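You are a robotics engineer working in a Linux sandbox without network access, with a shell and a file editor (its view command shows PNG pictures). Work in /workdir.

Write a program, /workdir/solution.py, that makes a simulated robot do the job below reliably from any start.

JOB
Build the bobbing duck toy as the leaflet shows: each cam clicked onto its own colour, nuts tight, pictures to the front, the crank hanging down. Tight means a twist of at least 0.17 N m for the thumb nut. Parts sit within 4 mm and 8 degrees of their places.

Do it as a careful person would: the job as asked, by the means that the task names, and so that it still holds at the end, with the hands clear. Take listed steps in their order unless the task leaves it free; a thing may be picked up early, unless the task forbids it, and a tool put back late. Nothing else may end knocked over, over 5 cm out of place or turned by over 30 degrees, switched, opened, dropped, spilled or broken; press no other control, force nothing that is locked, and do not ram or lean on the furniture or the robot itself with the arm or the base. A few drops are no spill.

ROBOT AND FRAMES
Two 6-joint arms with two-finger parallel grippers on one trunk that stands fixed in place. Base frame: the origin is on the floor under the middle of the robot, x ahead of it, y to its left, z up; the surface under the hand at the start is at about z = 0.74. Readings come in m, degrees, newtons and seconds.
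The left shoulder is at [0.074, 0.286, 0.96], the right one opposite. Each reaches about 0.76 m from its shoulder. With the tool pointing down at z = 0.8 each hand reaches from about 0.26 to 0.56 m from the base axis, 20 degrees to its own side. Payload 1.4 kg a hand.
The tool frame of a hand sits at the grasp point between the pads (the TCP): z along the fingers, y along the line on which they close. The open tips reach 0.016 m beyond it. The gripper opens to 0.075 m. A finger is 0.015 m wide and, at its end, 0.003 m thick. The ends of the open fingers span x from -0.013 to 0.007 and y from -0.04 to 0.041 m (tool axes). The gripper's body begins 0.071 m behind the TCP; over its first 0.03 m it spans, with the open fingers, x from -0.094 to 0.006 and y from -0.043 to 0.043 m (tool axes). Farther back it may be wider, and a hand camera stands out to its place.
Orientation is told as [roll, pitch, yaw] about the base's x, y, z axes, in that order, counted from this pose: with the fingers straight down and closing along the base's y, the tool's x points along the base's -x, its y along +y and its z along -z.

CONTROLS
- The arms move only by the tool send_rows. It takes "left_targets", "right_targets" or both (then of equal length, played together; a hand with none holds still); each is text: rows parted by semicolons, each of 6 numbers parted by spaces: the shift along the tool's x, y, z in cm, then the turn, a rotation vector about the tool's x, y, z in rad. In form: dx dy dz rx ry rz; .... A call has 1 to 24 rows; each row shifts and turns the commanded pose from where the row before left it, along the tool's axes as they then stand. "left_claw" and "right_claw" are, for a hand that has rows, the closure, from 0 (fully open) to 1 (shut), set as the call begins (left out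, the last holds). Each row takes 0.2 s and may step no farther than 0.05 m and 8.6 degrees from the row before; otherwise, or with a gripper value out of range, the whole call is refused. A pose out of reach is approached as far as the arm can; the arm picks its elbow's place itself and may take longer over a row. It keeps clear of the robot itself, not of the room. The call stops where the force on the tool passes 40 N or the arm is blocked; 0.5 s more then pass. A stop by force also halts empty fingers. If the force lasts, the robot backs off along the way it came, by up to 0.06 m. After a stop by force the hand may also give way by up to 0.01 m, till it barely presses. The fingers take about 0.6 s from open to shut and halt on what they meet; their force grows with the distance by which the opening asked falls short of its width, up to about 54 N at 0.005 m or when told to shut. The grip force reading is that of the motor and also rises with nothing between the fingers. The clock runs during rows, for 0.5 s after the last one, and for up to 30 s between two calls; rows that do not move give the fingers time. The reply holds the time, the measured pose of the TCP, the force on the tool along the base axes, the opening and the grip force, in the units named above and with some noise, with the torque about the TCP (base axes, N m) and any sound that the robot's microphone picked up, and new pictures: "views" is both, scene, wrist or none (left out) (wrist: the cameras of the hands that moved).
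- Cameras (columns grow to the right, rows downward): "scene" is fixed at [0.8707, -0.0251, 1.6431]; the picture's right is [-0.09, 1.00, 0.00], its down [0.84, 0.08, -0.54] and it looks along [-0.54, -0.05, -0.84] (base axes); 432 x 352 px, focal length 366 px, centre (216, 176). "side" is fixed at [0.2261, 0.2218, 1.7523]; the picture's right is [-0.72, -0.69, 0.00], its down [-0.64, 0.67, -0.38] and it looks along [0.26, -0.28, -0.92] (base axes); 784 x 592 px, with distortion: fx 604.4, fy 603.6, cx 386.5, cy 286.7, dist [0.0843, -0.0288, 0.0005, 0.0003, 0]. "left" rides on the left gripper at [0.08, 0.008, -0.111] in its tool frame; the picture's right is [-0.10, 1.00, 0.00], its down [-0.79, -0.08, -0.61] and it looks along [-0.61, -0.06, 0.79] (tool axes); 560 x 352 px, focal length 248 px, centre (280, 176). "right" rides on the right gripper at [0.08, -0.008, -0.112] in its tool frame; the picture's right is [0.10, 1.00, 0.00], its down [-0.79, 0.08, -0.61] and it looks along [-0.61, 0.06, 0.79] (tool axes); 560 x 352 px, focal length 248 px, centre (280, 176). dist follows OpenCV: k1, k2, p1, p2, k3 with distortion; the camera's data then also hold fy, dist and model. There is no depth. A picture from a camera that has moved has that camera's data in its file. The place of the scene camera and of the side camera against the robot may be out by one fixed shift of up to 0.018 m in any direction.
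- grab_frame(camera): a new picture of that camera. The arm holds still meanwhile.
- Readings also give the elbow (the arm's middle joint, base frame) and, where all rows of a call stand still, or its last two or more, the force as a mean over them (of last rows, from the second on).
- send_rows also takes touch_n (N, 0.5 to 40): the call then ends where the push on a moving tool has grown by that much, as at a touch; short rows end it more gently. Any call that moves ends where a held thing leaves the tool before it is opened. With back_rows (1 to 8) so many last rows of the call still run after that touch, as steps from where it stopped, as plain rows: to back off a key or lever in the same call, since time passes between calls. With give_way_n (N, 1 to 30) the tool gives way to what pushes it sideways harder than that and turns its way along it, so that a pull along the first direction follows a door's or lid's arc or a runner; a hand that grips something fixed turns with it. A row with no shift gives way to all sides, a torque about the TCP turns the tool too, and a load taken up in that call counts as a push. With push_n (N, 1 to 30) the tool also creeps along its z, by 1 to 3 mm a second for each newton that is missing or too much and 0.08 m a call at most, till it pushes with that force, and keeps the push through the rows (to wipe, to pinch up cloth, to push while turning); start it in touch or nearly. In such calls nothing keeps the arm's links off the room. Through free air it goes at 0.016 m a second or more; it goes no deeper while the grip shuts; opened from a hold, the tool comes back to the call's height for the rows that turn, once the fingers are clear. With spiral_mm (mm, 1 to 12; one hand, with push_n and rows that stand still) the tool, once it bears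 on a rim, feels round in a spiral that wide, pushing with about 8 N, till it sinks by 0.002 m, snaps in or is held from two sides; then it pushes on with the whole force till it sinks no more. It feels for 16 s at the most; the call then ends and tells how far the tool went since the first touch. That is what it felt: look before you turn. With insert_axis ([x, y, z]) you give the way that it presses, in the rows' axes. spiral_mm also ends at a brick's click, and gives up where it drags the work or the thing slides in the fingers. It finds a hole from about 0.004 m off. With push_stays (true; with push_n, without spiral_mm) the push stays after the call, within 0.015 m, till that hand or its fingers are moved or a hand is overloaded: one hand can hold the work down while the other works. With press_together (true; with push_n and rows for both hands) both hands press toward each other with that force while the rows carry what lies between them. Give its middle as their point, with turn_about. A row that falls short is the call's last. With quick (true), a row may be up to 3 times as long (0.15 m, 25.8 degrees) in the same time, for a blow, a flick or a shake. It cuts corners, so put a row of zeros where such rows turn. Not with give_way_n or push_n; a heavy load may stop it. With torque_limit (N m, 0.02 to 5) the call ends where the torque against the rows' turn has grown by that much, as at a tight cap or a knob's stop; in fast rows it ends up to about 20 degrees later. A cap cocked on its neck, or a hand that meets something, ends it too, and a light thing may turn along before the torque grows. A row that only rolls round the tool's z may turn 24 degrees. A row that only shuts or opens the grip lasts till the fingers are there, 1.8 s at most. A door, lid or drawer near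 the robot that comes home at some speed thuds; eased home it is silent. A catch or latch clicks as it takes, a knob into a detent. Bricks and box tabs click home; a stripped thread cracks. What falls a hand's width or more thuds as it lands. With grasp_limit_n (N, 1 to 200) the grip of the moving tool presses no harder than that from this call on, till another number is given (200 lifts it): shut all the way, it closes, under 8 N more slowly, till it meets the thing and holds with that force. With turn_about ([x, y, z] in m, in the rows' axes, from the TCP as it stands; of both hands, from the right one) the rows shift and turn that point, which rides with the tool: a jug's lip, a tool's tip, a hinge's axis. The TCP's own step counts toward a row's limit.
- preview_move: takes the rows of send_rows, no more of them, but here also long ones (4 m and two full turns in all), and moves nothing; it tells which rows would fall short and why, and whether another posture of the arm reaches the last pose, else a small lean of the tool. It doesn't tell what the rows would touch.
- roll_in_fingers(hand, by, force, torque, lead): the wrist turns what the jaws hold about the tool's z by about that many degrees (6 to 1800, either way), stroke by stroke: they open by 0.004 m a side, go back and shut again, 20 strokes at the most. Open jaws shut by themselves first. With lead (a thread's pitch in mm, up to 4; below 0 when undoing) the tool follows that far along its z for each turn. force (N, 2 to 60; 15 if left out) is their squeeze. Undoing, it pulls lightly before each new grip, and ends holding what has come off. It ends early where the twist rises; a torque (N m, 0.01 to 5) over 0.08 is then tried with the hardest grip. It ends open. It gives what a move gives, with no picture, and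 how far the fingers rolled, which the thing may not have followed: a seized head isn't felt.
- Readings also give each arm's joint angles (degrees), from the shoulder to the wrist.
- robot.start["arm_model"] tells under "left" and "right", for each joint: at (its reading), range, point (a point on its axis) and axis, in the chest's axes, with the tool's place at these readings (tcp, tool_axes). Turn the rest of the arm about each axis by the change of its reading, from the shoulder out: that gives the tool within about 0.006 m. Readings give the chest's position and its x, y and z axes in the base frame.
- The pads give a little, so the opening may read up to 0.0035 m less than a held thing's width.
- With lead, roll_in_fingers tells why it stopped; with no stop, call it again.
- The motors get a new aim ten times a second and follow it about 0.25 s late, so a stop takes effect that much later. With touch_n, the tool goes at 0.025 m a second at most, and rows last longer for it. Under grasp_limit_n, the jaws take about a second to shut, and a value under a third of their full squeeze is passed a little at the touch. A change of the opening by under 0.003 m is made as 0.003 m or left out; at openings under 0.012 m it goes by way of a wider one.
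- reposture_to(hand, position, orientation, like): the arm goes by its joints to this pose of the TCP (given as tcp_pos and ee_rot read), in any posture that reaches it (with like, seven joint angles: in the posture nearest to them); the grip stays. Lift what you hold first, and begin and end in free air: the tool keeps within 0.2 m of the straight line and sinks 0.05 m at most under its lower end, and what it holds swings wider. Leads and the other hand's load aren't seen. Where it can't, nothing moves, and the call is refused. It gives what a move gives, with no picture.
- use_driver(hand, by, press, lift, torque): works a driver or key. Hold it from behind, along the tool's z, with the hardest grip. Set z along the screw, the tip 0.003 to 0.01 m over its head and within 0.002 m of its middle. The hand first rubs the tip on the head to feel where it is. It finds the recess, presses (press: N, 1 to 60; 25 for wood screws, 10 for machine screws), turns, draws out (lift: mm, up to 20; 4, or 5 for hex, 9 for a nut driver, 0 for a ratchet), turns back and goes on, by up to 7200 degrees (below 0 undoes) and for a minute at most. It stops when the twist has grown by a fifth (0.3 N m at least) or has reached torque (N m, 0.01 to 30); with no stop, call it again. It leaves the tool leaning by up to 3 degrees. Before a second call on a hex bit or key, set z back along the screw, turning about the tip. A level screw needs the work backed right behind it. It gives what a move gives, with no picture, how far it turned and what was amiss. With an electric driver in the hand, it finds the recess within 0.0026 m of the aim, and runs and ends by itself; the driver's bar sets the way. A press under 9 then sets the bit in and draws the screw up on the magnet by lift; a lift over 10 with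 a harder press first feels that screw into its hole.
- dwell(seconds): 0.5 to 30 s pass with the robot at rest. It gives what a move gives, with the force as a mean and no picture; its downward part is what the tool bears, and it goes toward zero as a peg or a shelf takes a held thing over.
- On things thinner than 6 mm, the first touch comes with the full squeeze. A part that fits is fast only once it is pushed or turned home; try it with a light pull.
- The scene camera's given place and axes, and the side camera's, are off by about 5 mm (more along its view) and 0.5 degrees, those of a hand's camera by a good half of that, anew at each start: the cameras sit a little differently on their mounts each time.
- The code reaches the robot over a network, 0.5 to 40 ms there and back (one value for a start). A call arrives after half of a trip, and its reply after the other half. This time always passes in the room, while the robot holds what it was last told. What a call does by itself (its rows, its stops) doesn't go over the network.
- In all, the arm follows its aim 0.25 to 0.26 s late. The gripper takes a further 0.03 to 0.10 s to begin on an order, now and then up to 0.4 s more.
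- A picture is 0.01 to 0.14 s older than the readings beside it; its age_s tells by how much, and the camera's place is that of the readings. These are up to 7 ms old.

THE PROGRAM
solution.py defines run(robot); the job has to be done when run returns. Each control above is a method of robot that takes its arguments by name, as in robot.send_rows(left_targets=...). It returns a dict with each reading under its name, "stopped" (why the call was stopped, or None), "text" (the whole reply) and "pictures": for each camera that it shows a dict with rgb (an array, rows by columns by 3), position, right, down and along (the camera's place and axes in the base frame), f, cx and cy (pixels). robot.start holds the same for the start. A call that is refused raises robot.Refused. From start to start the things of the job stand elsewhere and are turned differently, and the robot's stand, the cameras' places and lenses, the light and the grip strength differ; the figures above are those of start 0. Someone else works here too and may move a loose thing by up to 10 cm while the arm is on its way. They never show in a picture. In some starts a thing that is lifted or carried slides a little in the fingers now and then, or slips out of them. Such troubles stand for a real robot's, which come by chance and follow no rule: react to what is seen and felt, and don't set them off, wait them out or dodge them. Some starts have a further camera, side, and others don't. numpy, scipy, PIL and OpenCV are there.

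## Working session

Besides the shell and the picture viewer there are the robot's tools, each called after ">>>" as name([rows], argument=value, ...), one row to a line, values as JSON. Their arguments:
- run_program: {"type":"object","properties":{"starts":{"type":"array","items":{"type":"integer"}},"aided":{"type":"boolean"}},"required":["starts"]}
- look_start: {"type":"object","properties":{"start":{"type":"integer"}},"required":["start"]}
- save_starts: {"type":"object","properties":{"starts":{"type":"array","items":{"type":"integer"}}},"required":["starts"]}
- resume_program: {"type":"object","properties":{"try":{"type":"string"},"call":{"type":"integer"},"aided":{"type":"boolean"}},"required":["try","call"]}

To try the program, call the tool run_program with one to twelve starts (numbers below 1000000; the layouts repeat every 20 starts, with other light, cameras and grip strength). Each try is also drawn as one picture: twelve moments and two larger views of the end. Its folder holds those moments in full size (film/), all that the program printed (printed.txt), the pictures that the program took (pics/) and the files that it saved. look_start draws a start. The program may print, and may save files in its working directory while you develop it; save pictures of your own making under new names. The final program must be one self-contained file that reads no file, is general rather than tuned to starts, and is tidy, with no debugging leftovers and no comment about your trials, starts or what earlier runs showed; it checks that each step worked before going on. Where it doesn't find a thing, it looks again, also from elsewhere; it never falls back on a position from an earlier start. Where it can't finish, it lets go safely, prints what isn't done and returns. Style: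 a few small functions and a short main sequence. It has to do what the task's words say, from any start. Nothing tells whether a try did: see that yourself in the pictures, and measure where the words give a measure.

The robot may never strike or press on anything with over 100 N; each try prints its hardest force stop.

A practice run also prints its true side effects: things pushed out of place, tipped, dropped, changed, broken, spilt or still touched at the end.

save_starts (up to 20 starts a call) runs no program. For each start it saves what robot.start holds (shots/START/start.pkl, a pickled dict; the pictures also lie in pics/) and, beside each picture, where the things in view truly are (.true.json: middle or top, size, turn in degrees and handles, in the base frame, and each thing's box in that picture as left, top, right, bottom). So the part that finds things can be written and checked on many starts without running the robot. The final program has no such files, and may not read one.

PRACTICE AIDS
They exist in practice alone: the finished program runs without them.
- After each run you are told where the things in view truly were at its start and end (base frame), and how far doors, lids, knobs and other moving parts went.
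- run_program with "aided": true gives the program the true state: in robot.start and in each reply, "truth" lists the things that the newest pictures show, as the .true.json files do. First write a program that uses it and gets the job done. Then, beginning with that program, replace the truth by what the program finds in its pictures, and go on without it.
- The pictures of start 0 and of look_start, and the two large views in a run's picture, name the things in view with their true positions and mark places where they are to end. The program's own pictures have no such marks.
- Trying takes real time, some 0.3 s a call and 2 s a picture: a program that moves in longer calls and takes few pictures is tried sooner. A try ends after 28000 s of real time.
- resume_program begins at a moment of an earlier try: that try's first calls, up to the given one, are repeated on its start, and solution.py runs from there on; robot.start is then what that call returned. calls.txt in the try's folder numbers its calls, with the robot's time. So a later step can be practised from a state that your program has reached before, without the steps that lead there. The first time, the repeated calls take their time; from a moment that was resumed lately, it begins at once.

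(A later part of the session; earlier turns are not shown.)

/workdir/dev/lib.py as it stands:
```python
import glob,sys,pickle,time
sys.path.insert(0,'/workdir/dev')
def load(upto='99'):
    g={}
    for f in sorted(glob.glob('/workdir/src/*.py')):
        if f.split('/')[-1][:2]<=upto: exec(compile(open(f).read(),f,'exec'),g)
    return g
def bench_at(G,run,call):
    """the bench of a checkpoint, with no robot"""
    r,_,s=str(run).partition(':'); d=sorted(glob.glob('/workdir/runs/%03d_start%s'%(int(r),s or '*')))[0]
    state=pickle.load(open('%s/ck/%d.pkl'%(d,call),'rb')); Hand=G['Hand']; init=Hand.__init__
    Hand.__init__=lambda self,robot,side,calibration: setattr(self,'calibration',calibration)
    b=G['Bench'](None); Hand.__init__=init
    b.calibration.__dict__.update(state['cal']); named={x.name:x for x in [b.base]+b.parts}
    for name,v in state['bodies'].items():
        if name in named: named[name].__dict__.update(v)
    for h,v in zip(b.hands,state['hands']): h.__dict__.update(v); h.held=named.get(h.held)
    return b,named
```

```bash
cd /workdir; cat src/45_hand.py src/20_model.py
```

```text
# --------------------------------------------------------------------- hands

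FRICTION_BAND = np.radians([0.3, 0.62, 0.36, 0.24, 0.26, 0.24])
BACKLASH = np.radians([0.1, 0, 0, 0, 0.03, 0])
FLEX = np.array([0.05, 0.05, 0.05, 0.09, 0.09, 0.09])
STIFFNESS = 1000 * np.array([80, 80, 80, 10, 10, 10])
MOST_SAG = np.radians([0.15, 0.4, 0.35, 0.3, 0.25, 0.6])
STILL = np.radians(0.02)
JOINT_ERRORS = np.radians([0.4, 0.4, 0.5, 2.5, 1.5, 2.5])
SHOULDER_PLAY = np.radians([0, 1.2, 0, 0, 0, 0])


class Trouble(Exception):
    """A step did not work out."""


class Calibration:
    """A Kalman filter for the errors of both arms' joint readings, for how each arm stands, and for where the kit lies.

    An arm stands so that its errors cancel where the tool is held straight ahead of the shoulder.
    """

    def __init__(self):
        self.kit = pose((400, 0, MAT_HEIGHT))
        self.spots = {side: pose((430, 300 * SIDE[side], 1000)) for side in SIDE}
        self.columns = {"left": np.arange(12), "right": np.arange(12, 24)}
        self.offsets, self.footings, spreads = {}, {}, []
        for side, spot in self.spots.items():
            jacobian = forward(side, joints_for(side, spot @ pose(rotation=POINTING_DOWN)))[1]
            tie = -np.r_[jacobian[:3], np.outer(Y, SHOULDER_PLAY > 0)]
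            self.offsets[side], self.footings[side] = SHOULDER_PLAY, nudged(spot, tie @ SHOULDER_PLAY)
            root = np.r_[np.eye(6), tie] * JOINT_ERRORS
            spreads.append(root @ root.T + block_diag(np.zeros((6, 6)), covariance(1, 0.2)))
        self.spread = block_diag(*spreads, np.diag(np.square([40, 40, 2, np.radians(3)])))

    def frame(self, side):
        """The base frame as an arm has it, in the kit frame."""
        return inverse(self.kit) @ self.footings[side] @ inverse(self.spots[side])

    def tool(self, side, joints):
        return self.frame(side) @ forward(side, joints + self.offsets[side])[0]

    def joints(self, side, tool):
        return joints_for(side, inverse(self.frame(side)) @ tool) - self.offsets[side]

    def slopes(self, side, joints):
        """How the tool's pose, in its own axes, changes with each of the unknowns."""
        place, jacobian = forward(side, joints + self.offsets[side])
        slopes = np.zeros((6, len(self.spread)))
        slopes[:, self.columns[side]] = np.c_[np.kron(np.eye(2), place[:3, :3].T) @ jacobian, lever(inverse(place) @ self.spots[side])]
        slopes[:, -4:] = -lever(inverse(self.frame(side) @ place))[:, [0, 1, 2, 5]]
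        return slopes

    def tool_spread(self, side, joints):
        slopes = self.slopes(side, joints)
        return slopes @ self.spread @ slopes.T

    def moved(self, side, change):
        columns = self.columns[side][:6]
        self.spread[columns, columns] += np.radians(0.13) ** 2 * min(np.linalg.norm(change), 1) + np.radians(0.015) ** 2

    def update(self, side, joints, tool, doubt):
        spread = self.tool_spread(side, joints)
        gain = self.spread @ self.slopes(side, joints).T @ inverse(spread)
        step = gain @ difference(self.tool(side, joints), tool)
        self.spread = self.spread - gain @ (spread - doubt) @ gain.T
        self.kit = nudged(self.kit, np.r_[step[-4:-1], 0, 0, step[-1]])
        for name, columns in self.columns.items():
            self.offsets[name] = self.offsets[name] + step[columns[:6]]
            self.footings[name] = nudged(self.footings[name], step[columns[6:]])
        self.offsets[side] = self.offsets[side] + self.joints(side, tool) - joints


def between(start, end, count):
    """Poses at even steps along the straight way from one pose to another."""
    step = difference(start, end)
    return [nudged(start, step * part) for part in np.arange(1, count + 1) / count]


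class Hand:
    """One arm: it moves its tool through the kit frame, allowing for the friction of its joints."""

    def __init__(self, robot, side, calibration):
        self.robot, self.side, self.calibration = robot, side, calibration
        self.sag = np.zeros(6)
        self.held, self.grasp, self.first_grasp, self.held_width = None, None, None, 0.0
        self.heard, self.twist = "", 0.0
        self.joints = read_joints(side, robot.start)
        self.read(robot.start)
        picture = robot.start["pictures"][side]
        axes = Rotation.from_matrix(np.c_[picture["right"], picture["down"], picture["along"]]).as_matrix()
        self.mount = inverse(forward(side, self.joints)[0]) @ pose(np.multiply(picture["position"], 1000), axes)
        self.mount_spread = covariance(2.5, 0.2)
        self.take_up_command()

    def read(self, reply, aim=None):
        motors = read_joints(self.side, reply)
        if aim is not None:
            strain = aim - self.sag - motors
            motors = motors - FLEX * (strain - strain.clip(-FRICTION_BAND, FRICTION_BAND))
        joints = np.clip(self.joints, motors - BACKLASH, motors + BACKLASH)
        self.calibration.moved(self.side, joints - self.joints)
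        self.joints, self.width = joints, 1000 * reply[f"{self.side}_gripper_width"]
        self.reply = reply
        self.heard += "".join(line for line in reply["text"].splitlines() if line.startswith("heard"))
        if self.held:
            self.held.pose = self.tool() @ inverse(self.grasp)

    def tool(self):
        return self.calibration.tool(self.side, self.joints)

    def joints_at(self, tool):
        return self.calibration.joints(self.side, tool)

    def leeway(self, tool):
        """The degrees left to the nearest limit, of the joints as they read or as they truly stand."""
        joints = self.joints_at(tool)
        return np.minimum(joint_leeway(joints), joint_leeway(joints + self.calibration.offsets[self.side]) + 2)

    def allowed(self, tool, points):
        """Whether the robot, going by its own readings, sees points of the hand clear of its stand."""
        x, _, z = apply(forward(self.side, self.joints_at(tool) + self.sag)[0], points).T
        return not ((x < SHELF_FRONT + 11) & (z < SHELF_TOP + 3)).any()

    def take_up_command(self):
        """Sets the commanded pose to the one that holds the arm where it is."""
        self.aim = self.joints + self.sag
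        self.command = forward(self.side, self.aim)[0]
        angles = Rotation.from_matrix(self.command[:3, :3] @ POINTING_DOWN).as_euler("xyz", degrees=True)
        self.read(self.robot.reposture_to(hand=self.side, position=list(self.command[:3, 3] / 1000), orientation=list(angles)))

    def send(self, aims, **options):
        """Plays joint aims as rows; false if the robot stopped on the way."""
        length = 3 if options.get("quick") else 1
        aims = [part for a, b in zip([self.aim, *aims], aims)
                for part in np.linspace(a, b, int(row_share(self.side, a, b) / length) + 2)[1:]]
        for first in range(0, len(aims), 24):
            rows, command = rows_text(self.command, [forward(self.side, aim)[0] for aim in aims[first:first + 24]])
            reply = self.robot.send_rows(**{f"{self.side}_targets": rows}, **options)
            self.twist = reply[f"{self.side}_wrist_torque"][2]
            if reply["stopped"] or "out of reach" in reply["text"]:
                self.read(reply)
                self.take_up_command()
                self.check_hold()
                return False
            self.aim, self.command = aims[:first + 24][-1], command
            self.read(reply, self.aim)
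            self.check_hold()
        return True

    def check_hold(self):
        if self.held and self.width < 0.25 * self.held_width:
            part, self.held = self.held, None
            part.lose()
            raise Trouble(f"the {part.name} slipped out of the fingers")

    def lead(self, change, share=1.0):
        """How far ahead of the joints the aim has to be to keep them moving that way."""
        return self.sag + share * FRICTION_BAND * np.sign(change) * (np.abs(change) > STILL)

    def follow(self, path, weight=0.0, **options):
        """Moves through joint angles, bearing down with some newtons."""
        changes = np.diff([self.joints, *path], axis=0)
        aims = [(self.joints, self.lead(changes[0], 0.6))] if len(path) > 1 else []
        aims += [(joints, self.lead(change)) for joints, change in zip(path, changes)]
        return self.send([joints + lead + self.strain(joints, -weight * Z, PAD) for joints, lead in aims], **options)

    def line(self, target, step=15.0, **options):
        shift, angle = np.linalg.norm(difference(self.tool(), target).reshape(2, 3), axis=1)
        count = int(max(shift / step, np.degrees(angle) / min(step, 6))) + 1
        return self.follow([self.joints_at(tool) for tool in between(self.tool(), target, count)], **options)

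    def miss(self, target, tip):
        """How far the tool is from a target: at a point that it carries, and in degrees."""
        tool = self.tool()
        return apply(target, tip) - apply(tool, tip), np.degrees(rotvec(target[:3, :3] @ tool[:3, :3].T))

    def strain(self, joints, force, tip):
        """How far the aim has to lie beyond the joints for a point to push with a force."""
        place, jacobian = forward(self.side, joints + self.calibration.offsets[self.side])
        slopes = jacobian[:3] + np.cross(jacobian[3:].T, place[:3, :3] @ tip).T
        return slopes.T @ self.calibration.kit[:3, :3] @ force * (1 + FLEX) / STIFFNESS

    def push(self, target, force, tip, **options):
        """Aims at a target, and so far beyond it that a point would push there with a force."""
        aim = self.joints_at(target) + self.sag + self.strain(self.joints, force, tip)
        return self.send(list(np.linspace(self.aim, aim, 4)[1:]), **options)

    def relax(self):
        self.send([self.joints + self.sag])

    def settle(self, target, tip=PAD, within=0.9, tries=6):
        """Closes in on a target in free air, and learns meanwhile how far the arm sags."""
        for _ in range(tries):
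            shift, angles = self.miss(target, tip)
            if np.linalg.norm(shift * (1, 1, 0.5)) < within and np.linalg.norm(angles) < 0.6 * within:
                return True
            before, wanted = self.joints, self.joints_at(target)
            change = (wanted - before) * (np.abs(wanted - before) > 0.3 * FRICTION_BAND)
            self.follow([before + change])
            short = (before + change - self.joints).clip(-FRICTION_BAND, FRICTION_BAND) * (change != 0)
            self.sag = (self.sag + 0.35 * short).clip(-MOST_SAG, MOST_SAG)
        return False

    def cloud(self):
        """Points all over the gripper and what it holds."""
        points = gripper_cloud(round(self.width))
        return np.r_[points, apply(inverse(self.grasp), cloud_of(self.held.shape))] if self.held else points

    def set_opening(self, opening, **options):
        self.send([self.joints + self.sag] * 3, **{f"{self.side}_claw": float(np.clip(1 - opening / FULL_OPENING, 0, 1))}, **options)

    def hold(self, part, planned):
        """Notes how a part sits between the shut fingers: as it was seen, but squared up and centred by the pads."""
        step = difference(planned @ pose(PAD), inverse(part.pose) @ self.tool() @ pose(PAD)) * (1, 0, 1, 0, 1, 0)
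        self.held, self.grasp = part, nudged(planned @ pose(PAD), step) @ pose(-PAD)
        self.first_grasp, self.held_width = self.grasp, self.width

    def bodies(self):
        tool = self.tool()
        fingers = [Body(f"finger {self.side} {sign}", shape, tool @ pose(sign * self.width / 2 * Y)) for sign, shape in FINGERS.items()]
        return [Body(f"palm {self.side}", PALM, tool), *fingers]
# ----------------------------------------------------------------- the things

MAT_HEIGHT, TABLE_TOP = 749.0, -3
MAT_X, MAT_Y = (-180, 160), (-380, 380)
GRID_LINES = np.array([((x, MAT_Y[0], 0), (x, MAT_Y[1], 0)) for x in range(-170, 160, 20)]
                      + [((MAT_X[0], y, 0), (MAT_X[1], y, 0)) for y in range(-370, 380, 20)], float).swapaxes(0, 1)
STUDS = ((16, 80), (16, -80))
SEATS = {"red": 45, "green": 0, "blue": -45}
CAMS = {"red": ((17.9, 17.9), 6.0, 14.4), "green": ((22.0, 15.9), 0.0, 12.3), "blue": ((18.9, 18.9), -5.0, 15.5)}
BASE_TOP, AXLE, DECK_BOTTOM, DECK_TOP, STUD_TOP = 18.0, 54.0, 88.0, 104.0, 118.0
RACK_TOP, TAB, ROD_LENGTH, SOCKET, THREAD, NUT_WIDTH = 15.0, 13.0, 78.0, 12.5, 6.0, 25.0
CARDS = ("wave", "bulrush", "frog")
QUARTER = pose(rotation=turn(Z, 90))
FINGER_SECTIONS = ((-71, -90, 3, 24.5), (-60, -89, 3, 24.5), (-49.8, -65.2, 2, 23.8), (-40, -51.2, 1.7, 20),
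                   (-26, -40.4, 1.4, 14.05), (-10.4, -28.1, 0.8, 7.55), (3, -16.3, 0, 5.2), (16, -4.3, 0, 2.8))
FULL_OPENING, PAD = 75.1, np.array([0.0, 0.0, 9.0])


def finger_shape(side):
    return Shape().loft("xyz", [(z, [(x, side * y) for x, y in ((heel, inner), (6.1, inner), (6.1, outer), (heel, outer))])
                                for z, heel, inner, outer in FINGER_SECTIONS], "finger")


FINGERS = {side: finger_shape(side) for side in (1, -1)}
PALM = Shape().box(-44, 0, 100, 86, -101, -71, "finger").box(-44, 0, 60, 60, -150, -101, "finger")
WRIST = Shape().box(-44, 0, 90, 90, -260, -150, "finger").box(28, 0, 84, 24, -130, -118, "finger")
WRIST.box(89, 0, 38, 48, -140, -101, "finger")


SHELF_FRONT, SHELF_TOP = 160.0, 895.0


def shelf_shape():
    """The robot's own stand, in the base frame."""
    shape = Shape().box(0, 0, 2 * SHELF_FRONT, 1100, 0, SHELF_TOP, "finger")
    for y in (300, -300):
        shape.prism("xyz", circle(60, y, 65), 895, 1030, "finger")
    return shape


def racks_shape():
    shape = Shape().box(125, 270, 26, 190, 0, RACK_TOP, "wood").box(125, -270, 26, 170, 0, RACK_TOP, "wood")
    for x in (-80, -10, 55):
        shape.box(x, 270, 22, 190, 0, RACK_TOP, "wood")
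    fork = np.add(mirrored([(16, 0), (16, 46), (5.4, 46), (5.4, 35)]), (120, 0))
    for y in (115, -85):
        shape.prism("xzy", fork, y - 4.5, y + 4.5, "wood")
    return shape


def base_shape():
    shape = Shape().box(5, 0, 80, 250, 0, BASE_TOP, "wood", [rectangle(0, y, 41, 9.3) for y in (100, -100)])
    slots = [rectangle(-48, y, 4.5, length) for y, length in ((0, 23), (72, 14), (-72, 14))]
    shape.box(-48.5, 0, 27, 250, 0, BASE_TOP, "wood", slots, ("wood", "grass"))
    for stud in STUDS:
        shape.prism("xyz", circle(*stud, 2.9, 12), BASE_TOP, STUD_TOP, "steel")
    return shape


def cheek_shape():
    half = [(20, -TAB), (20, 0), (29, 0), (29, 70), (8.3, 70), (5.35, 66), (5.35, 31)]
    return Shape().prism("xzy", mirrored(half), -4.5, 4.5, "wood")


def shaft_shape():
    shape = Shape()
    for low, high in ((-94.7, -50.6), (-39.4, -5.6), (5.6, 39.4), (50.6, 94.7)):
        shape.prism("xzy", circle(0, 0, 6.9), low, high, "wood")
    for colour, y in SEATS.items():
        shape.prism("xzy", rectangle(0, 0, 10, 10), y - 5.6, y + 5.6, colour)
    shape.prism("xzy", circle(0, 0, 5), 94.7, 110, "wood").prism("xzy", circle(0, 0, 5), -110, -94.7, "wood")
    shape.prism("xzy", arc(0, 0, 7.9, 0, 180, 9) + arc(0, -22, 7.9, 180, 360, 9), -117, -110, "wood")
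    return shape.prism("xzy", circle(0, -22, 6.7), -141, -117, "red")


def cam_shape(colour):
    radii, middle, foot = CAMS[colour]
    rim = arc(0, middle, radii, -np.degrees(np.arcsin(foot / radii[1])), 90, 12)
    slot = [(5.25, 5.1), (5.25, middle - foot + 2), (6.5, middle - foot)]
    return Shape().prism("xzy", mirrored(slot + rim), -5, 5, colour)


def deck_shape():
    holes = [circle(*stud, 3.65, 12) for stud in STUDS] + [rectangle(0, y, 11, 11) for y in SEATS.values()]
    holes += [rectangle(19, 0, 4.6, 51.2), rectangle(-19, 0, 4.6, 37.3)]
    return Shape().box(0, 0, 58, 224, 0, DECK_TOP - DECK_BOTTOM, "wood", holes, ("wood", "pond"))


def nut_shape():
    shape = Shape().prism("xyz", circle(0, 0, 6.5, 12), 0, 4, "olive")
    return shape.prism("xyz", circle(0, 0, 12.85, 12), 4, 14, "olive", [circle(0, 0, 3.1, 12)], ("olive", "brass"))


def card_shape(half, tab, paint):
    outline = mirrored([(tab / 2, -TAB), (tab / 2, 0)] + half)
    return Shape().prism("yzx", outline, -2, 2, "card", ends=(paint, "card"))


def wave_shape(length, height, teeth, tab, paint):
    crest = [(length / 2 * (1 - i / teeth), height - 5 * (i % 2)) for i in range(teeth + 1)]
    return card_shape([(length / 2, 0)] + crest, tab, paint)


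def frog_shape():
    half = [(20, 0), (22.8, 3.5), (20.5, 6.5), (15.5, 7.8), (16.6, 13), (15.8, 19), (13, 24)]
    return card_shape(half + arc(8, 27.3, 5.3, -10, 160, 6) + [(0, 28.3)], 22, "leaf")


def bulrush_shape():
    side = [(13, 0), (15, 32), (11.3, 32), (12.6, 41)] + arc(10, 48.5, (3.9, 9), -30, 210, 7) + [(7, 41), (5.7, 32)]
    return card_shape(side + [(2.9, 32), (2.9, 55)] + arc(0, 62.5, (3.9, 9), -20, 90, 4), 13, "leaf")


def rod_shape():
    return Shape().box(0, 0, 10, 10, 0, ROD_LENGTH, "oak")


def duck_shape():
    breast = [(11, 0), (14.5, 3.5), (15.8, 8.5), (14.7, 13), (11.5, 16.5), (14.3, 18.8), (16, 21.4)]
    head = [(20.5, 22), (22.5, 23.6), (20.5, 25.2)] + arc(8.3, 24.4, 8.2, 10, 215, 10)
    back = [(-4, 18.8), (-11, 16.3), (-18.6, 21.7), (-15.3, 6.5), (-13.8, 3), (-11, 0)]
    return Shape().prism("yzx", breast + head + back, -8.5, 8.5, "yellow")


class Body:
    """A thing in the room; its pose is None as long as it has not been found."""

    def __init__(self, name, shape, place=None):
        self.name, self.shape, self.pose, self.goal = name, shape, place, np.eye(4)


class Part(Body):
    """A part of the toy: what it sits on, its place on the base, how far it slides in, and where it can be held.

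    A grip is a point, a closing direction and a width. A makeshift grip only serves to stand the part up.
    """

    def __init__(self, name, shape, parent, goal, depth, grips, turns=1, rack=None, makeshift=()):
        super().__init__(name, shape, rack)
        self.kind = name.split()[-1]
        self.parent, self.goal, self.depth, self.rack = parent, pose(goal), depth, rack
        self.grips, self.makeshift = grips, list(makeshift)
        self.symmetries = [pose(rotation=turn(Z, 360 * i / turns)) for i in range(turns)]
        self.mounted, self.last_seen = False, None
        self.turned, self.tight = 0.0, False

    def lose(self):
        self.last_seen, self.pose, self.mounted = self.pose[:3, 3], None, False

    def homes(self):
        """The poses that are right for the part, on what it sits on."""
        return [inverse(self.parent.goal) @ self.goal @ symmetry for symmetry in self.symmetries]


def frame_parts(base):
    cheek_grips = [((0, 0, z), X, 58) for z in (58, 45)] + [((x, 0, 58), Y, 9) for x in (17, -17)]
    cheeks = [Part(f"{side} cheek", cheek_shape(), base, (0, 100 * sign, BASE_TOP), TAB, cheek_grips, 2,
                   pose((125, 270 + 50 * sign, RACK_TOP)) @ QUARTER) for side, sign in (("right", -1), ("left", 1))]
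    shaft_grips = [((0, y, 0), turn(Y, lean) @ X, 13.8) for lean in (0, -15, 15, -30, -45) for y in (-22, 22)]
    shaft = Part("crank shaft", shaft_shape(), base, (0, 0, AXLE), 39, shaft_grips, 1, pose((120, 15, 40)))
    cams = []
    for colour, y in reversed(SEATS.items()):
        radii, middle, foot = CAMS[colour]
        grips = [((0, side, middle), X, 2 * radii[0]) for side in (0, 3, -3)]
        askew = [((0, 3 * side, middle), way, 2 * np.hypot(*(radii * way[::2])))
                 for side in (1, -1) for way in (turn(Y, 35) @ X, turn(Y, -35) @ X)]
        cams.append(Part(f"{colour} cam", cam_shape(colour), shaft, (0, y, AXLE), 5 + foot - middle, grips, 2, makeshift=askew))
    deck_grips = [((lean / 20, 0, 10 + lean / 2), turn(Y, lean) @ X, 58 + lean / 9) for lean in (0, 3, 6, 9)]
    deck = Part("pond deck", deck_shape(), base, (0, 0, DECK_BOTTOM), STUD_TOP - DECK_BOTTOM, deck_grips, 1, pose((-135, 0, 0)))
    nut_grips = [((0, 0, 10), turn(Z, 15 + 30 * i) @ X, NUT_WIDTH) for i in range(6)]
    nuts = [Part(f"{side} nut", nut_shape(), base, (*stud, DECK_TOP), STUD_TOP - DECK_TOP, nut_grips, 12)
            for side, stud in zip(("left", "right"), STUDS)]
    return [*cheeks, shaft, *cams, deck, *nuts], deck


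def scenery_parts(base, deck):
    waves = [Part(f"{paint} wave", wave_shape(length, height, teeth, tab, paint), deck, (x, 0, DECK_TOP), TAB,
                  [((0, 0, height - 7), X, 4)], 1, pose((rack, 290, RACK_TOP)))
             for paint, x, rack, length, height, teeth, tab in (("teal", -19, -10, 150, 19, 7, 36), ("navy", 19, 55, 112, 30, 5, 50))]
    rods, ducks = [], []
    for (colour, y), rack in zip(SEATS.items(), (-210, -270, -330)):
        foot = AXLE + CAMS[colour][1] + CAMS[colour][0][1]
        grips = [((0, 0, ROD_LENGTH - 12), axis, 10) for axis in (X, Y)]
        rods.append(Part(f"{colour} cam's rod", rod_shape(), deck, (0, y, foot), DECK_TOP - foot, grips, 4, pose((125, rack, 1))))
        ducks.append(Part(f"{colour} cam's duck", duck_shape(), rods[-1], (0, y, foot + ROD_LENGTH - SOCKET), SOCKET,
                          [((0, 0, 12), X, 17)], makeshift=[((x, 0, 8), turn(X, 12) @ Y, 31) for x in (3, -3)]))
    rushes = [Part(f"{side} bulrush", bulrush_shape(), base, (-48, 72 * sign, BASE_TOP), TAB, [((0, 0, 63), X, 4)], 1,
                   pose((-80, 270 + 65 * sign, RACK_TOP))) for side, sign in (("right", -1), ("left", 1))]
    grips = [((0, y, z), X, 4) for y, z in ((0, 24), (8, 28), (-8, 28))]
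    frog = Part("card frog", frog_shape(), base, (-48, 0, BASE_TOP), TAB, grips, 1, pose((-80, 270, RACK_TOP)))
    return [*waves, *rods, *ducks, *rushes, frog]


def kit_parts(base):
    """The parts in the order of the leaflet."""
    frame, deck = frame_parts(base)
    return frame + scenery_parts(base, deck)
```

```bash
cd /workdir; cat dev/mc.py dev/t36.py dev/ed.py; cat src/50_planning.py
```

```text
from feas import *
import collections
C=[(359,-110),(359,-60),(359,-10),(359,40),(359,90),(409,-60),(409,-10),(409,40),(459,-60),(459,-10)]
a,b_=int(sys.argv[1]),int(sys.argv[2]); T=collections.defaultdict(list); t0=time.time()
for seed in range(a,b_):
    c=np.array(C[seed%10])+np.random.default_rng(seed).normal(size=2)*2; b,B=bench(c,seed)
    for p in b.parts:
        if len(sys.argv)<4 or p.kind in sys.argv[3:]:
            t=time.time(); P=Planner(b,p)
            try:
                pl=P.plan(); i=[k for k in range(len(P.grasps)) if P.grasps[k] is pl.grasp or np.allclose(P.grasps[k],pl.grasp)][0]//len(ANGLES)
                tag='s%g'%P.slack+'*'*(pl.place.body is b.mat)+('/%d'%(i//4)+'sh'*(i%2) if p.kind=='deck' else '/d%d'%pl.place.depth if p.kind in('frog','bulrush') else '')
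            except Trouble: tag='NONE'
            T[p.name].append((tag,seed%10,time.time()-t))
        p.pose=p.goal; p.mounted=True
for k,v in T.items():
    g=collections.defaultdict(str)
    for tag,c,t in v: g[tag]+=str(c)
    print('%-17s'%k,dict(g),'%.0fs'%max(x[2] for x in v))
print(time.time()-t0)
from feas import *
C=[(359,-110),(359,-60),(359,-10),(359,40),(359,90),(409,-60),(409,-10),(409,40),(459,-60),(459,-10)]
for a in sys.argv[1:]:
    seed,name=a.split(','); seed=int(seed)
    c=np.array(C[seed%10])+np.random.default_rng(seed).normal(size=2)*2; b,B=bench(c,seed); p=B[name]
    for q in b.parts[:b.parts.index(p)]: q.pose=q.goal; q.mounted=True
    print(a,c,{s:np.degrees(o) for s,o in b.calibration.offsets.items()})
    P=Planner(b,p); n=len(ANGLES)
    for tag,pl,op,rise in [('take',p.pose,P.openings,25)]+[('put',g.pose(),P.widths+PARTING,g.depth+8) for g in goals(p)[:2]]:
        tools=pl@P.grasps; lean=np.degrees(np.arccos(-tools[:,2,2].clip(-1,1)))
        for h in b.hands:
            if p.kind=='cheek' and h.side=='right' or p.kind=='deck' and tag=='put': continue
            lee=np.min([h.leeway(shifted(tools,l*Z)) for l in (0,rise)],0)
            idx=np.flatnonzero((lee>-7)&(lean<(63 if p.kind!='deck' else 30))&(P.merits==1))
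            print(' ',tag,h.side,' '.join('%d.%d:%.0f/c%d%s'%(i//n,ANGLES[i%n],lee[i],P.surroundings.clearance(apply(tools[i],gripper_cloud(round(op[i])))),'' if h.allowed(tools[i],gripper_cloud(round(op[i]))) else 'X') for i in idx if (i//n)%2==0)[:620])
def sub(p,a,b,n=1):
    p='/workdir/'+p; s=open(p).read(); assert s.count(a)>=1,(p,a); assert n!=1 or s.count(a)==1,(p,a,s.count(a)); open(p,'w').write(s.replace(a,b))
def cut(p,a,b,new):
    p='/workdir/'+p; s=open(p).read(); i=s.index(a); j=s.index(b,i) if b else len(s); open(p,'w').write(s[:i]+new+s[j:])
# ------------------------------------------------------------------ planning

MAP_CORNER, MAP_SIZE = np.array([-400, -600]), (800, 1200)
MARGINS = (0, 1, 2, 3, 5, 7, 10, 14)
ROOMY = MARGINS[-1]
WAYS_OUT = [Z] + [turn(Z, heading) @ turn(Y, lean) @ Z for lean in (25, 50) for heading in range(0, 360, 45)]


@functools.lru_cache(maxsize=None)
def gripper_cloud(opening):
    fingers = [cloud_of(FINGERS[side]) + side * opening / 2 * Y for side in FINGERS]
    return np.concatenate(fingers + [PALM.cloud(7), WRIST.cloud(9)])


def upward_faces(bodies):
    """The faces that look up, from the lowest to the highest: height, outline on the map and paint."""
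    faces = []
    for body in bodies:
        corners = apply(body.pose, body.shape.corners)
        for i in np.flatnonzero(body.shape.normals @ body.pose[2, :3] > 0.05):
            loop = corners[body.shape.loops[i][0]]
            outline = np.round((loop[:, :2] - MAP_CORNER)[:, ::-1] * 16).astype(np.int32)
            faces.append((loop[:, 2].max(), outline, body.shape.paints[i]))
    return sorted(faces, key=lambda face: face[0])


class Relief:
    """The height of whatever stands on the table, to keep a hand that comes from above clear of it."""

    def __init__(self, bodies):
        heights = np.full(MAP_SIZE, TABLE_TOP, np.float32)
        for height, outline, _ in upward_faces(bodies):
            cv2.fillPoly(heights, [outline], float(height), shift=4)
        self.layers = {margin: cv2.dilate(heights, cv2.getStructuringElement(cv2.MORPH_ELLIPSE, (2 * margin + 1,) * 2))
                       + margin for margin in MARGINS}

    def free_spots(self):
        """The middles of the widest free patches of the mat."""
        x, y = np.indices(MAP_SIZE) + MAP_CORNER[:, None, None]
        room = cv2.distanceTransform((self.layers[0] <= 0).astype(np.uint8), cv2.DIST_L2, 5)
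        room *= (MAT_X[0] + 35 < x) & (x < MAT_X[1] - 35) & (MAT_Y[0] + 35 < y) & (y < MAT_Y[1] - 35)
        for _ in range(8):
            widest = room.argmax()
            yield x.flat[widest], y.flat[widest]
            room *= np.hypot(x - x.flat[widest], y - y.flat[widest]) > 80

    def cells(self, points):
        return np.ravel_multi_index(np.round(points[:, :2] - MAP_CORNER).astype(int).T, MAP_SIZE, mode="clip")

    def shortfall(self, points, margin):
        """How much higher the points would have to be to keep that margin."""
        return (self.layers[margin].take(self.cells(points)) - points[:, 2]).max()

    def clearance(self, points):
        if points[:, 2].min() < 0.6:
            return -1
        cells = self.cells(points)
        return max(itertools.takewhile(lambda margin: (self.layers[margin].take(cells) <= points[:, 2]).all(), MARGINS), default=-1)
```

```bash
cd /workdir/dev; python3 mc.py 8 9 cheek; python3 mc.py 18 19 cheek;  python3 mc.py 28 29 cheek; python3 mc.py 38 39 cheek; python3 mc.py 48 49 cheek; python3 mc.py 58 59 cheek; cat feas.py; grep -h "robot's body" ../runs/03[0-8]*/log.txt | cut -c1-250 | head
```

```text
right cheek       {'s0': '8'} 0s
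left cheek        {'s0': '8'} 0s
0.4905538558959961
right cheek       {'NONE': '8'} 1s
left cheek        {'s0': '8'} 0s
0.9145758152008057
right cheek       {'s0': '8'} 0s
left cheek        {'s0': '8'} 0s
0.45460939407348633
right cheek       {'s2.5': '8'} 0s
left cheek        {'s0': '8'} 0s
0.6575913429260254
right cheek       {'s0': '8'} 0s
left cheek        {'s0': '8'} 0s
0.44948554039001465
right cheek       {'s0': '8'} 0s
left cheek        {'s0': '8'} 0s
0.5258862972259521
from lib import *
G=load('79'); globals().update(G)
np.set_printoptions(precision=1,suppress=True,linewidth=200)
def bench(c,seed=None):
    init=Hand.__init__
    def fake(self,robot,side,cal): self.side,self.calibration,self.held,self.sag=side,cal,None,0
    Hand.__init__=fake; b=Bench(None); Hand.__init__=init
    cal=b.calibration; cal.kit=pose((*c,749)); B={p.name:p for p in b.parts}
    if seed is not None:
        step=np.random.default_rng(seed).multivariate_normal(np.zeros(28),cal.spread)
        for name,columns in cal.columns.items():
            cal.offsets[name]=cal.offsets[name]+step[columns[:6]]; cal.footings[name]=nudged(cal.footings[name],step[columns[6:]])
    for c,y in(('red',-335),('blue',-270),('green',-205)): B[c+' cam'].pose=pose((50,y,CAMS[c][2]-CAMS[c][1]))
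    B['left nut'].pose=pose((-135,-225,0)); B['right nut'].pose=pose((-135,-305,0))
    for c,p in zip(SEATS,((-35,-201),(-55,-273),(-35,-345))): B[c+" cam's duck"].pose=pose((*p,0))
    return b,B
centres=[(359,-110),(359,-60),(359,90),(409,-60),(409,40),(459,-60),(459,-10)]
def describe(b,p,pl):
    h=pl.hand; t0,t1=p.pose@pl.grasp,pl.place.pose()@pl.grasp; R=b.relief(p)
    return '%s%s w%2d t%2d L%2d/%2d c%d/%d'%(h.side[0],'*' if pl.place.body is b.mat else ' ',pl.width,np.degrees(np.arccos(-t0[2,2].clip(-1,1))),min(99,h.leeway(t0)),h.leeway(shifted(t1,(pl.place.depth+8)*Z)),min(9,R.clearance(apply(t0,gripper_cloud(round(pl.opening))))),min(9,R.clearance(apply(t1,gripper_cloud(round(min(75,pl.width+6)))))))
if __name__=='__main__':
    print(centres); W=[bench(c) for c in centres]
    for k in range(len(W[0][0].parts)):
        out=[]; t=time.time()
        for b,B in W:
            p=b.parts[k]
            if len(sys.argv)<2 or p.kind in sys.argv[1:]:
                try: out.append(describe(b,p,Planner(b,p).plan()))
                except (Trouble,ValueError): out.append('none'.ljust(23))
            p.pose=p.goal; p.mounted=True
        if out: print('%-12s'%p.name[:12].replace("cam's",''),'|'.join(out),'%.0fs'%(time.time()-t),flush=True)
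[204 359] SHORT ["left hand out of reach, approached as far as the arm can: row 5 (row 5: the arm would meet the robot's body; short by 0.007 m and 0.0 degrees)"]
[207 362] SHORT ["left hand out of reach, approached as far as the arm can: row 2 (row 2: the arm would meet the robot's body; short by 0.003 m and 0.0 degrees)"]
[209 363] SHORT ["left hand out of reach, approached as far as the arm can: row 1 (row 1: the arm would meet the robot's body; short by 0.022 m and 1.0 degrees)"]
[211 364] SHORT ["left hand out of reach, approached as far as the arm can: row 1 (row 1: the arm would meet the robot's body; short by 0.019 m and 1.0 degrees)"]
[213 366] SHORT ["left hand out of reach, approached as far as the arm can: row 1 (row 1: the arm would meet the robot's body; short by 0.017 m and 2.0 degrees)"]
[191 341] SHORT ["right hand out of reach, approached as far as the arm can: row 4 (row 4: the arm would meet the robot's body; short by 0.004 m and 0.0 degrees)"]
```

```bash
cd /workdir/dev; python3 t36.py "18,right cheek" "38,right cheek"; cat ../exp/e6.py ../exp/e8.py; cat ../src/40_kinematics.py
```

```text
18,right cheek [458.1 -62.3] {'left': array([-0.3,  1.6, -0. , -1.6, -2.1,  4.3]), 'right': array([-0.4,  1.3, -0.6,  3.1, -1.1, -1.4])}
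  take left 0.0:-6/c14 0.300:22/c7 0.305:21/c14 0.310:19/c14 0.315:17/c14 0.320:15/c14 0.325:12/c14 0.330:9/c14 0.335:6/c14 0.340:0/c14 0.345:-6/c14 0.350:-6/c14 0.355:-6/c14 4.0:-6/c14 4.300:23/c3 4.305:21/c10 4.310:19/c14 4.315:17/c14 4.320:15/c14 4.325:13/c14 4.330:10/c14 4.335:6/c14 4.340:1/c14 4.345:-6/c14 4.350:-6/c14 4.355:-6/c14 8.5:-7/c14 8.10:-6/c10 8.15:-6/c10 8.20:-6/c7 8.25:-6/c7 8.30:-6/c7 8.35:-5/c3 8.40:-4/c0 8.45:-4/c-1 8.50:-6/c-1 8.55:-6/c-1 8.60:-6/c-1 10.300:-4/c7 10.305:-5/c10 10.310:-6/c14 10.315:-6/c14 10.320:-6/c14 10.325:-6/c14 10.330:-6/c14 10.335:-6/c14 10.340:-6/c14 10.345:-6/c14 10.350:-6/c14 10
  put left 0.0:-6/c14 0.300:10/c-1 0.305:8/c-1 0.310:5/c-1 0.315:2/c-1 0.320:-6/c2 0.325:-6/c10 0.330:-6/c10 0.335:-6/c10 0.340:-6/c10 0.345:-6/c10 0.350:-6/c14 0.355:-6/c14 4.0:-6/c14 4.300:11/c-1 4.305:8/c-1 4.310:6/c-1 4.315:2/c-1 4.320:-6/c-1 4.325:-6/c5 4.330:-6/c10 4.335:-6/c10 4.340:-6/c10 4.345:-6/c10 4.350:-6/c14 4.355:-6/c14 8.0:-6/c-1 8.300:5/c2 8.305:1/c0 8.310:-6/c-1 8.315:-6/c-1 8.320:-6/c-1 8.325:-6/c-1 8.330:-6/c-1 8.335:-6/c-1 8.340:-6/c-1 8.345:-6/c-1 8.350:-6/c-1 8.355:-6/c-1 12.0:-6/c-1 12.300:7/c14 12.305:5/c14 12.310:2/c14 12.315:-3/c14 12.320:-6/c14 12.325:-6/c14 12.330:-6/c10 12.335:-6/c7 12.340:-6/c
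  put left 2.0:-6/c14 2.300:10/c-1 2.305:8/c-1 2.310:5/c-1 2.315:2/c-1 2.320:-6/c2 2.325:-6/c10 2.330:-6/c10 2.335:-6/c10 2.340:-6/c10 2.345:-6/c10 2.350:-6/c14 2.355:-6/c14 6.0:-6/c14 6.300:11/c-1 6.305:8/c-1 6.310:6/c-1 6.315:2/c-1 6.320:-6/c-1 6.325:-6/c5 6.330:-6/c10 6.335:-6/c10 6.340:-6/c10 6.345:-6/c10 6.350:-6/c14 6.355:-6/c14 10.0:-6/c-1 10.300:7/c14 10.305:5/c14 10.310:2/c14 10.315:-3/c14 10.320:-6/c14 10.325:-6/c14 10.330:-6/c10 10.335:-6/c7 10.340:-6/c3 10.345:-6/c0 10.350:-6/c-1 10.355:-6/c-1 14.0:-6/c-1 14.300:5/c2 14.305:1/c0 14.310:-6/c-1 14.315:-6/c-1 14.320:-6/c-1 14.325:-6/c-1 14.330:-6/c-1 14.335:-6/c-1 
38,right cheek [461.9 -59.7] {'left': array([-0. ,  1.4,  0.4, -0.7, -0.5,  2.6]), 'right': array([-0.2,  1. , -0.6, -2. , -1.7,  4.4])}
  take left 0.0:-6/c14 0.300:23/c7 0.305:21/c14 0.310:19/c14 0.315:17/c14 0.320:15/c14 0.325:13/c14 0.330:10/c14 0.335:6/c14 0.340:1/c14 0.345:-6/c14 0.350:-6/c14 0.355:-6/c14 4.0:-6/c14 4.300:23/c3 4.305:21/c10 4.310:20/c14 4.315:18/c14 4.320:16/c14 4.325:13/c14 4.330:10/c14 4.335:7/c14 4.340:2/c14 4.345:-6/c14 4.350:-6/c14 4.355:-6/c14 8.0:-6/c14 8.5:-6/c14 8.10:-6/c10 8.15:-6/c10 8.20:-6/c7 8.25:-6/c7 8.30:-6/c7 8.35:-5/c3 8.40:-5/c0 8.45:-6/c-1 8.50:-6/c-1 8.55:-6/c-1 8.60:-6/c-1 10.0:-6/c14 10.5:-7/c14 10.300:-6/c7 10.305:-5/c10 10.310:-6/c14 10.315:-6/c14 10.320:-6/c14 10.325:-6/c14 10.330:-6/c14 10.335:-6/c14 10.340:-
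  put left 0.0:-6/c14 0.5:-7/c14 0.300:11/c-1 0.305:9/c-1 0.310:7/c-1 0.315:3/c-1 0.320:-2/c2 0.325:-6/c10 0.330:-6/c10 0.335:-6/c10 0.340:-6/c10 0.345:-6/c10 0.350:-6/c14 0.355:-6/c14 4.0:-6/c14 4.5:-6/c14 4.300:11/c-1 4.305:9/c-1 4.310:7/c-1 4.315:4/c-1 4.320:-1/c-1 4.325:-6/c5 4.330:-6/c10 4.335:-6/c10 4.340:-6/c10 4.345:-6/c10 4.350:-6/c14 4.355:-6/c14 8.0:-6/c-1 8.5:-6/c-1 8.300:6/c2 8.305:4/c0 8.310:0/c-1 8.315:-6/c-1 8.320:-6/c-1 8.325:-6/c-1 8.330:-6/c-1 8.335:-6/c-1 8.340:-6/c-1 8.345:-6/c-1 8.350:-6/c-1 8.355:-6/c-1 12.0:-6/c-1 12.5:-7/c-1 12.300:9/c14 12.305:7/c14 12.310:4/c14 12.315:1/c14 12.320:-6/c14 12.325:-6
  put left 2.0:-6/c14 2.5:-7/c14 2.300:11/c-1 2.305:9/c-1 2.310:7/c-1 2.315:3/c-1 2.320:-2/c2 2.325:-6/c10 2.330:-6/c10 2.335:-6/c10 2.340:-6/c10 2.345:-6/c10 2.350:-6/c14 2.355:-6/c14 6.0:-6/c14 6.5:-6/c14 6.300:11/c-1 6.305:9/c-1 6.310:7/c-1 6.315:4/c-1 6.320:-1/c-1 6.325:-6/c5 6.330:-6/c10 6.335:-6/c10 6.340:-6/c10 6.345:-6/c10 6.350:-6/c14 6.355:-6/c14 10.0:-6/c-1 10.5:-7/c-1 10.300:9/c14 10.305:7/c14 10.310:4/c14 10.315:1/c14 10.320:-6/c14 10.325:-6/c14 10.330:-6/c10 10.335:-6/c7 10.340:-6/c3 10.345:-6/c0 10.350:-6/c-1 10.355:-6/c-1 14.0:-6/c-1 14.5:-6/c-1 14.300:6/c2 14.305:4/c0 14.310:0/c-1 14.315:-6/c-1 14.320:-6/c-
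import re
def experiment(robot):
    rng=np.random.default_rng(0); D=[]; cmd={}
    for h in SIDE:
        p=(300,420*SIDE[h],990); cmd[h]=pose(p,turn(Y,-10)@POINTING_DOWN)
        robot.reposture_to(hand=h,position=list(np.array(p)/1000),orientation=[0,-10,0])
    while len(D)<420:
        h=('left','right')[len(D)%2]
        R=turn(Z,rng.uniform(-100,100))@turn(X,rng.uniform(-25,25))@turn(Y,rng.uniform(-50,25))@POINTING_DOWN
        y,z=SIDE[h]*rng.uniform(-120,470),rng.choice([rng.uniform(750,830),rng.uniform(750,960)])
        Ts=[pose((x,y,z),R) for x in np.arange(400,160,-10)]
        L=[joint_leeway(joints_for(h,T)) for T in Ts]
        ok=[i for i,l in enumerate(L) if l>0]
        if len(ok)<6 or ok[-1]<12: continue
        Ts=Ts[ok[0]:ok[-1]+1]
        r=robot.preview_move(**{h+'_targets':rows_text(cmd[h],Ts)[0]}); m=re.search(r'\(row (\d+): ([^;]*); short by ([\d.]+) m',r['text'])
        D.append((h,Ts,m and (int(m.group(1)),m.group(2),float(m.group(3)))))
    pickle.dump(D,open('rec.pkl','wb'))
import re
def experiment(robot):
    cmd={}
    for h in SIDE:
        p=(300,420*SIDE[h],990); cmd[h]=pose(p,turn(Y,-10)@POINTING_DOWN)
        robot.reposture_to(hand=h,position=list(np.array(p)/1000),orientation=[0,-10,0])
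    h='right'
    for op in (75,64,10):
        robot.send_rows(right_targets='0 0 0 0 0 0;0 0 0 0 0 0;0 0 0 0 0 0',right_claw=1-op/75.1)
        for y,z,yaw,lean in ((-60,768,90,0),(-110,768,90,0),(-60,800,90,0),(-60,840,90,0),(-60,768,90,20),(-60,768,90,-20),(-60,768,0,0),(-300,768,90,0),(-300,768,-90,0),(-300,768,0,0)):
            Ts=[pose((x,y,z),turn(Z,yaw)@turn(Y,lean)@POINTING_DOWN) for x in np.arange(250,154,-4)+(50 if yaw==0 else 0)]
            r=robot.preview_move(**{h+'_targets':rows_text(cmd[h],Ts)[0]}); m=re.search(r'\(row (\d+): ([^;]*); short by ([\d.]+) m',r['text'])
            log(op,(y,z,yaw,lean),m and (Ts[int(m.group(1))-1][0,3],m.group(2),m.group(3)))
# ---------------------------------------------------------------- kinematics

POINTING_DOWN = np.diag([-1.0, 1.0, -1.0])
UPPER_ARM, FOREARM, FOREARM_BEND = 264.0, np.hypot(245, 60), np.arctan2(60, 245)
WRIST_LINK, WRIST_IN_TOOL = 74.1, np.array([-44.0, 0.0, -166.2])
LOWER_LIMITS = np.radians([-140, -85, 34, -85, -85, -115])
UPPER_LIMITS = np.radians([140, 115, 172, 85, 85, 115])
ROW_UNITS, ROW_RESOLUTION = np.repeat([10.0, 1.0], 3), np.repeat([100, 10000], 3)
SIDE = {"left": 1, "right": -1}


def arm_root(hand):
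    return np.array([60.0, 300.0 * SIDE[hand], 960.0])


def forward(hand, joints):
    """The tool's pose in the base frame, and its six-by-six Jacobian."""
    links = ((0, 0, 0), (20, 0, 0), (0, 0, UPPER_ARM), (245, 0, 60), (0, 0, -WRIST_LINK), (0, 0, 0))
    angles = joints - np.radians([0, 0, 90, 90, 0, 0])
    frame, points, axes = pose(arm_root(hand)), [], []
    for link, axis, angle in zip(links, (Z, Y, Y, Y, X, Z), angles):
        frame = frame @ pose(link, turn(axis, np.degrees(angle)))
        points.append(frame[:3, 3])
        axes.append(frame[:3, :3] @ axis)
    tool = frame @ pose(rotation=POINTING_DOWN) @ pose(-WRIST_IN_TOOL)
    return tool, np.r_[np.cross(axes, tool[:3, 3] - points).T, np.transpose(axes)]


def joints_for(hand, tool):
    """The joint angles for one pose of the tool or for many; a stretched elbow where it is out of reach."""
    axes = tool[..., :3, :3]
    x, y, z = (axes @ WRIST_IN_TOOL + tool[..., :3, 3] - arm_root(hand)).T
    swing = np.arctan2(y, x)
    first, second, third = np.swapaxes((axes @ POINTING_DOWN).T, 0, 1)
    ahead, aside = np.cos(swing) * first + np.sin(swing) * second, np.cos(swing) * second - np.sin(swing) * first
    pitch, lean, roll = np.arctan2(ahead[2], third[2]), -np.arcsin(aside[2].clip(-1, 1)), np.arctan2(aside[0], aside[1])
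    out, up = np.hypot(x, y) - 20 + WRIST_LINK * np.sin(pitch), z + WRIST_LINK * np.cos(pitch)
    bend = np.arccos(np.clip((out ** 2 + up ** 2 - UPPER_ARM ** 2 - FOREARM ** 2) / (2 * UPPER_ARM * FOREARM), -1, 1))
    shoulder = np.arctan2(out, up) - np.arctan2(FOREARM * np.sin(bend), UPPER_ARM + FOREARM * np.cos(bend))
    elbow = bend + FOREARM_BEND
    return np.array([swing, shoulder, elbow, pitch + np.pi - shoulder - elbow, lean, roll]).T


def joint_leeway(joints):
    """How many degrees the joint nearest to its limit has left; those of an opening elbow count for little."""
    return np.degrees(np.minimum((joints - LOWER_LIMITS) * (1, 1, 0.3, 1, 1, 1), UPPER_LIMITS - joints).min(-1))


def raised(hand, joints, height):
    """Joint angles that hold the tool higher, and otherwise as nearly the same as their limits allow."""
    target = shifted(forward(hand, joints)[0], height * Z)
    exact = joints_for(hand, target)
    joints = exact.clip(LOWER_LIMITS, UPPER_LIMITS)
    weights = np.array([0.2, 0.2, 1, 60, 60, 60])
    for _ in range(0 if joint_leeway(exact) >= 0 else 5):
        place, jacobian = forward(hand, joints)
        miss = np.r_[target[:3, 3] - place[:3, 3], rotvec(target[:3, :3] @ place[:3, :3].T)]
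        joints = joints + lsq_linear(np.r_[jacobian * weights[:, None], 10 * np.eye(6)], np.r_[miss * weights, np.zeros(6)],
                                     (LOWER_LIMITS - joints, UPPER_LIMITS - joints), "bvls").x
    return joints


def read_joints(hand, reply):
    """The joint angles, from all the readings that tell of them."""
    side = SIDE[hand]
    told = np.radians(np.delete(reply[f"{hand}_joint angles"], 2) - np.array([0, 0, 0, 0, 90, 0]))
    joints = told * [-side, 1, 1, 1, side, side]
    tool, jacobian = forward(hand, joints)
    rotation = Rotation.from_euler("xyz", reply[f"{hand}_ee_rot"], degrees=True).as_matrix() @ POINTING_DOWN
    miss = np.r_[np.multiply(reply[f"{hand}_tcp_pos"], 1000) - tool[:3, 3], rotvec(rotation @ tool[:3, :3].T)]
    weights = np.r_[np.full(3, 1 / 0.1), np.full(3, 1 / 0.001)]
    rows = np.r_[jacobian * weights[:, None], np.eye(6) / 0.001]
    return joints + np.linalg.lstsq(rows, np.r_[miss * weights, np.zeros(6)], rcond=None)[0]


def rows_text(command, poses):
    """The rows that lead the commanded pose through the poses, and the pose that they leave it in."""
    rows = []
    for place in poses:
        digits = difference(command, place) / ROW_UNITS * ROW_RESOLUTION
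        step = np.round(digits) * (np.abs(digits).max() > 1) / ROW_RESOLUTION
        command = nudged(command, step * ROW_UNITS)
        rows.append(" ".join(f"{value:.4f}" for value in step))
    return "; ".join(rows), command


def joint_steps(start, end, degrees=3.0):
    count = int(np.degrees(np.linalg.norm((end - start) * (1, 1, 1, 0.8, 0.6, 0.5))) / degrees) + 1
    return list(np.linspace(start, end, count + 1)[1:])


def row_share(hand, start, end):
    """How much of a row's length it takes to get from some joint angles to others."""
    step = difference(forward(hand, start)[0], forward(hand, end)[0])
    return max(np.linalg.norm(step[:3]) / 42, np.degrees(np.linalg.norm(step[3:])) / 7.5)


def thinned(hand, path, corners):
    """The path without its start, in rows of a fair length that keep its corners."""
    rows = [path[0]]
    for i, joints in enumerate(path[1:], 1):
        if row_share(hand, rows[-1], joints) > 0.5 or i in corners or i == len(path) - 1:
            rows += [joints] * (1 + (i in corners))
    return rows[1:]
```

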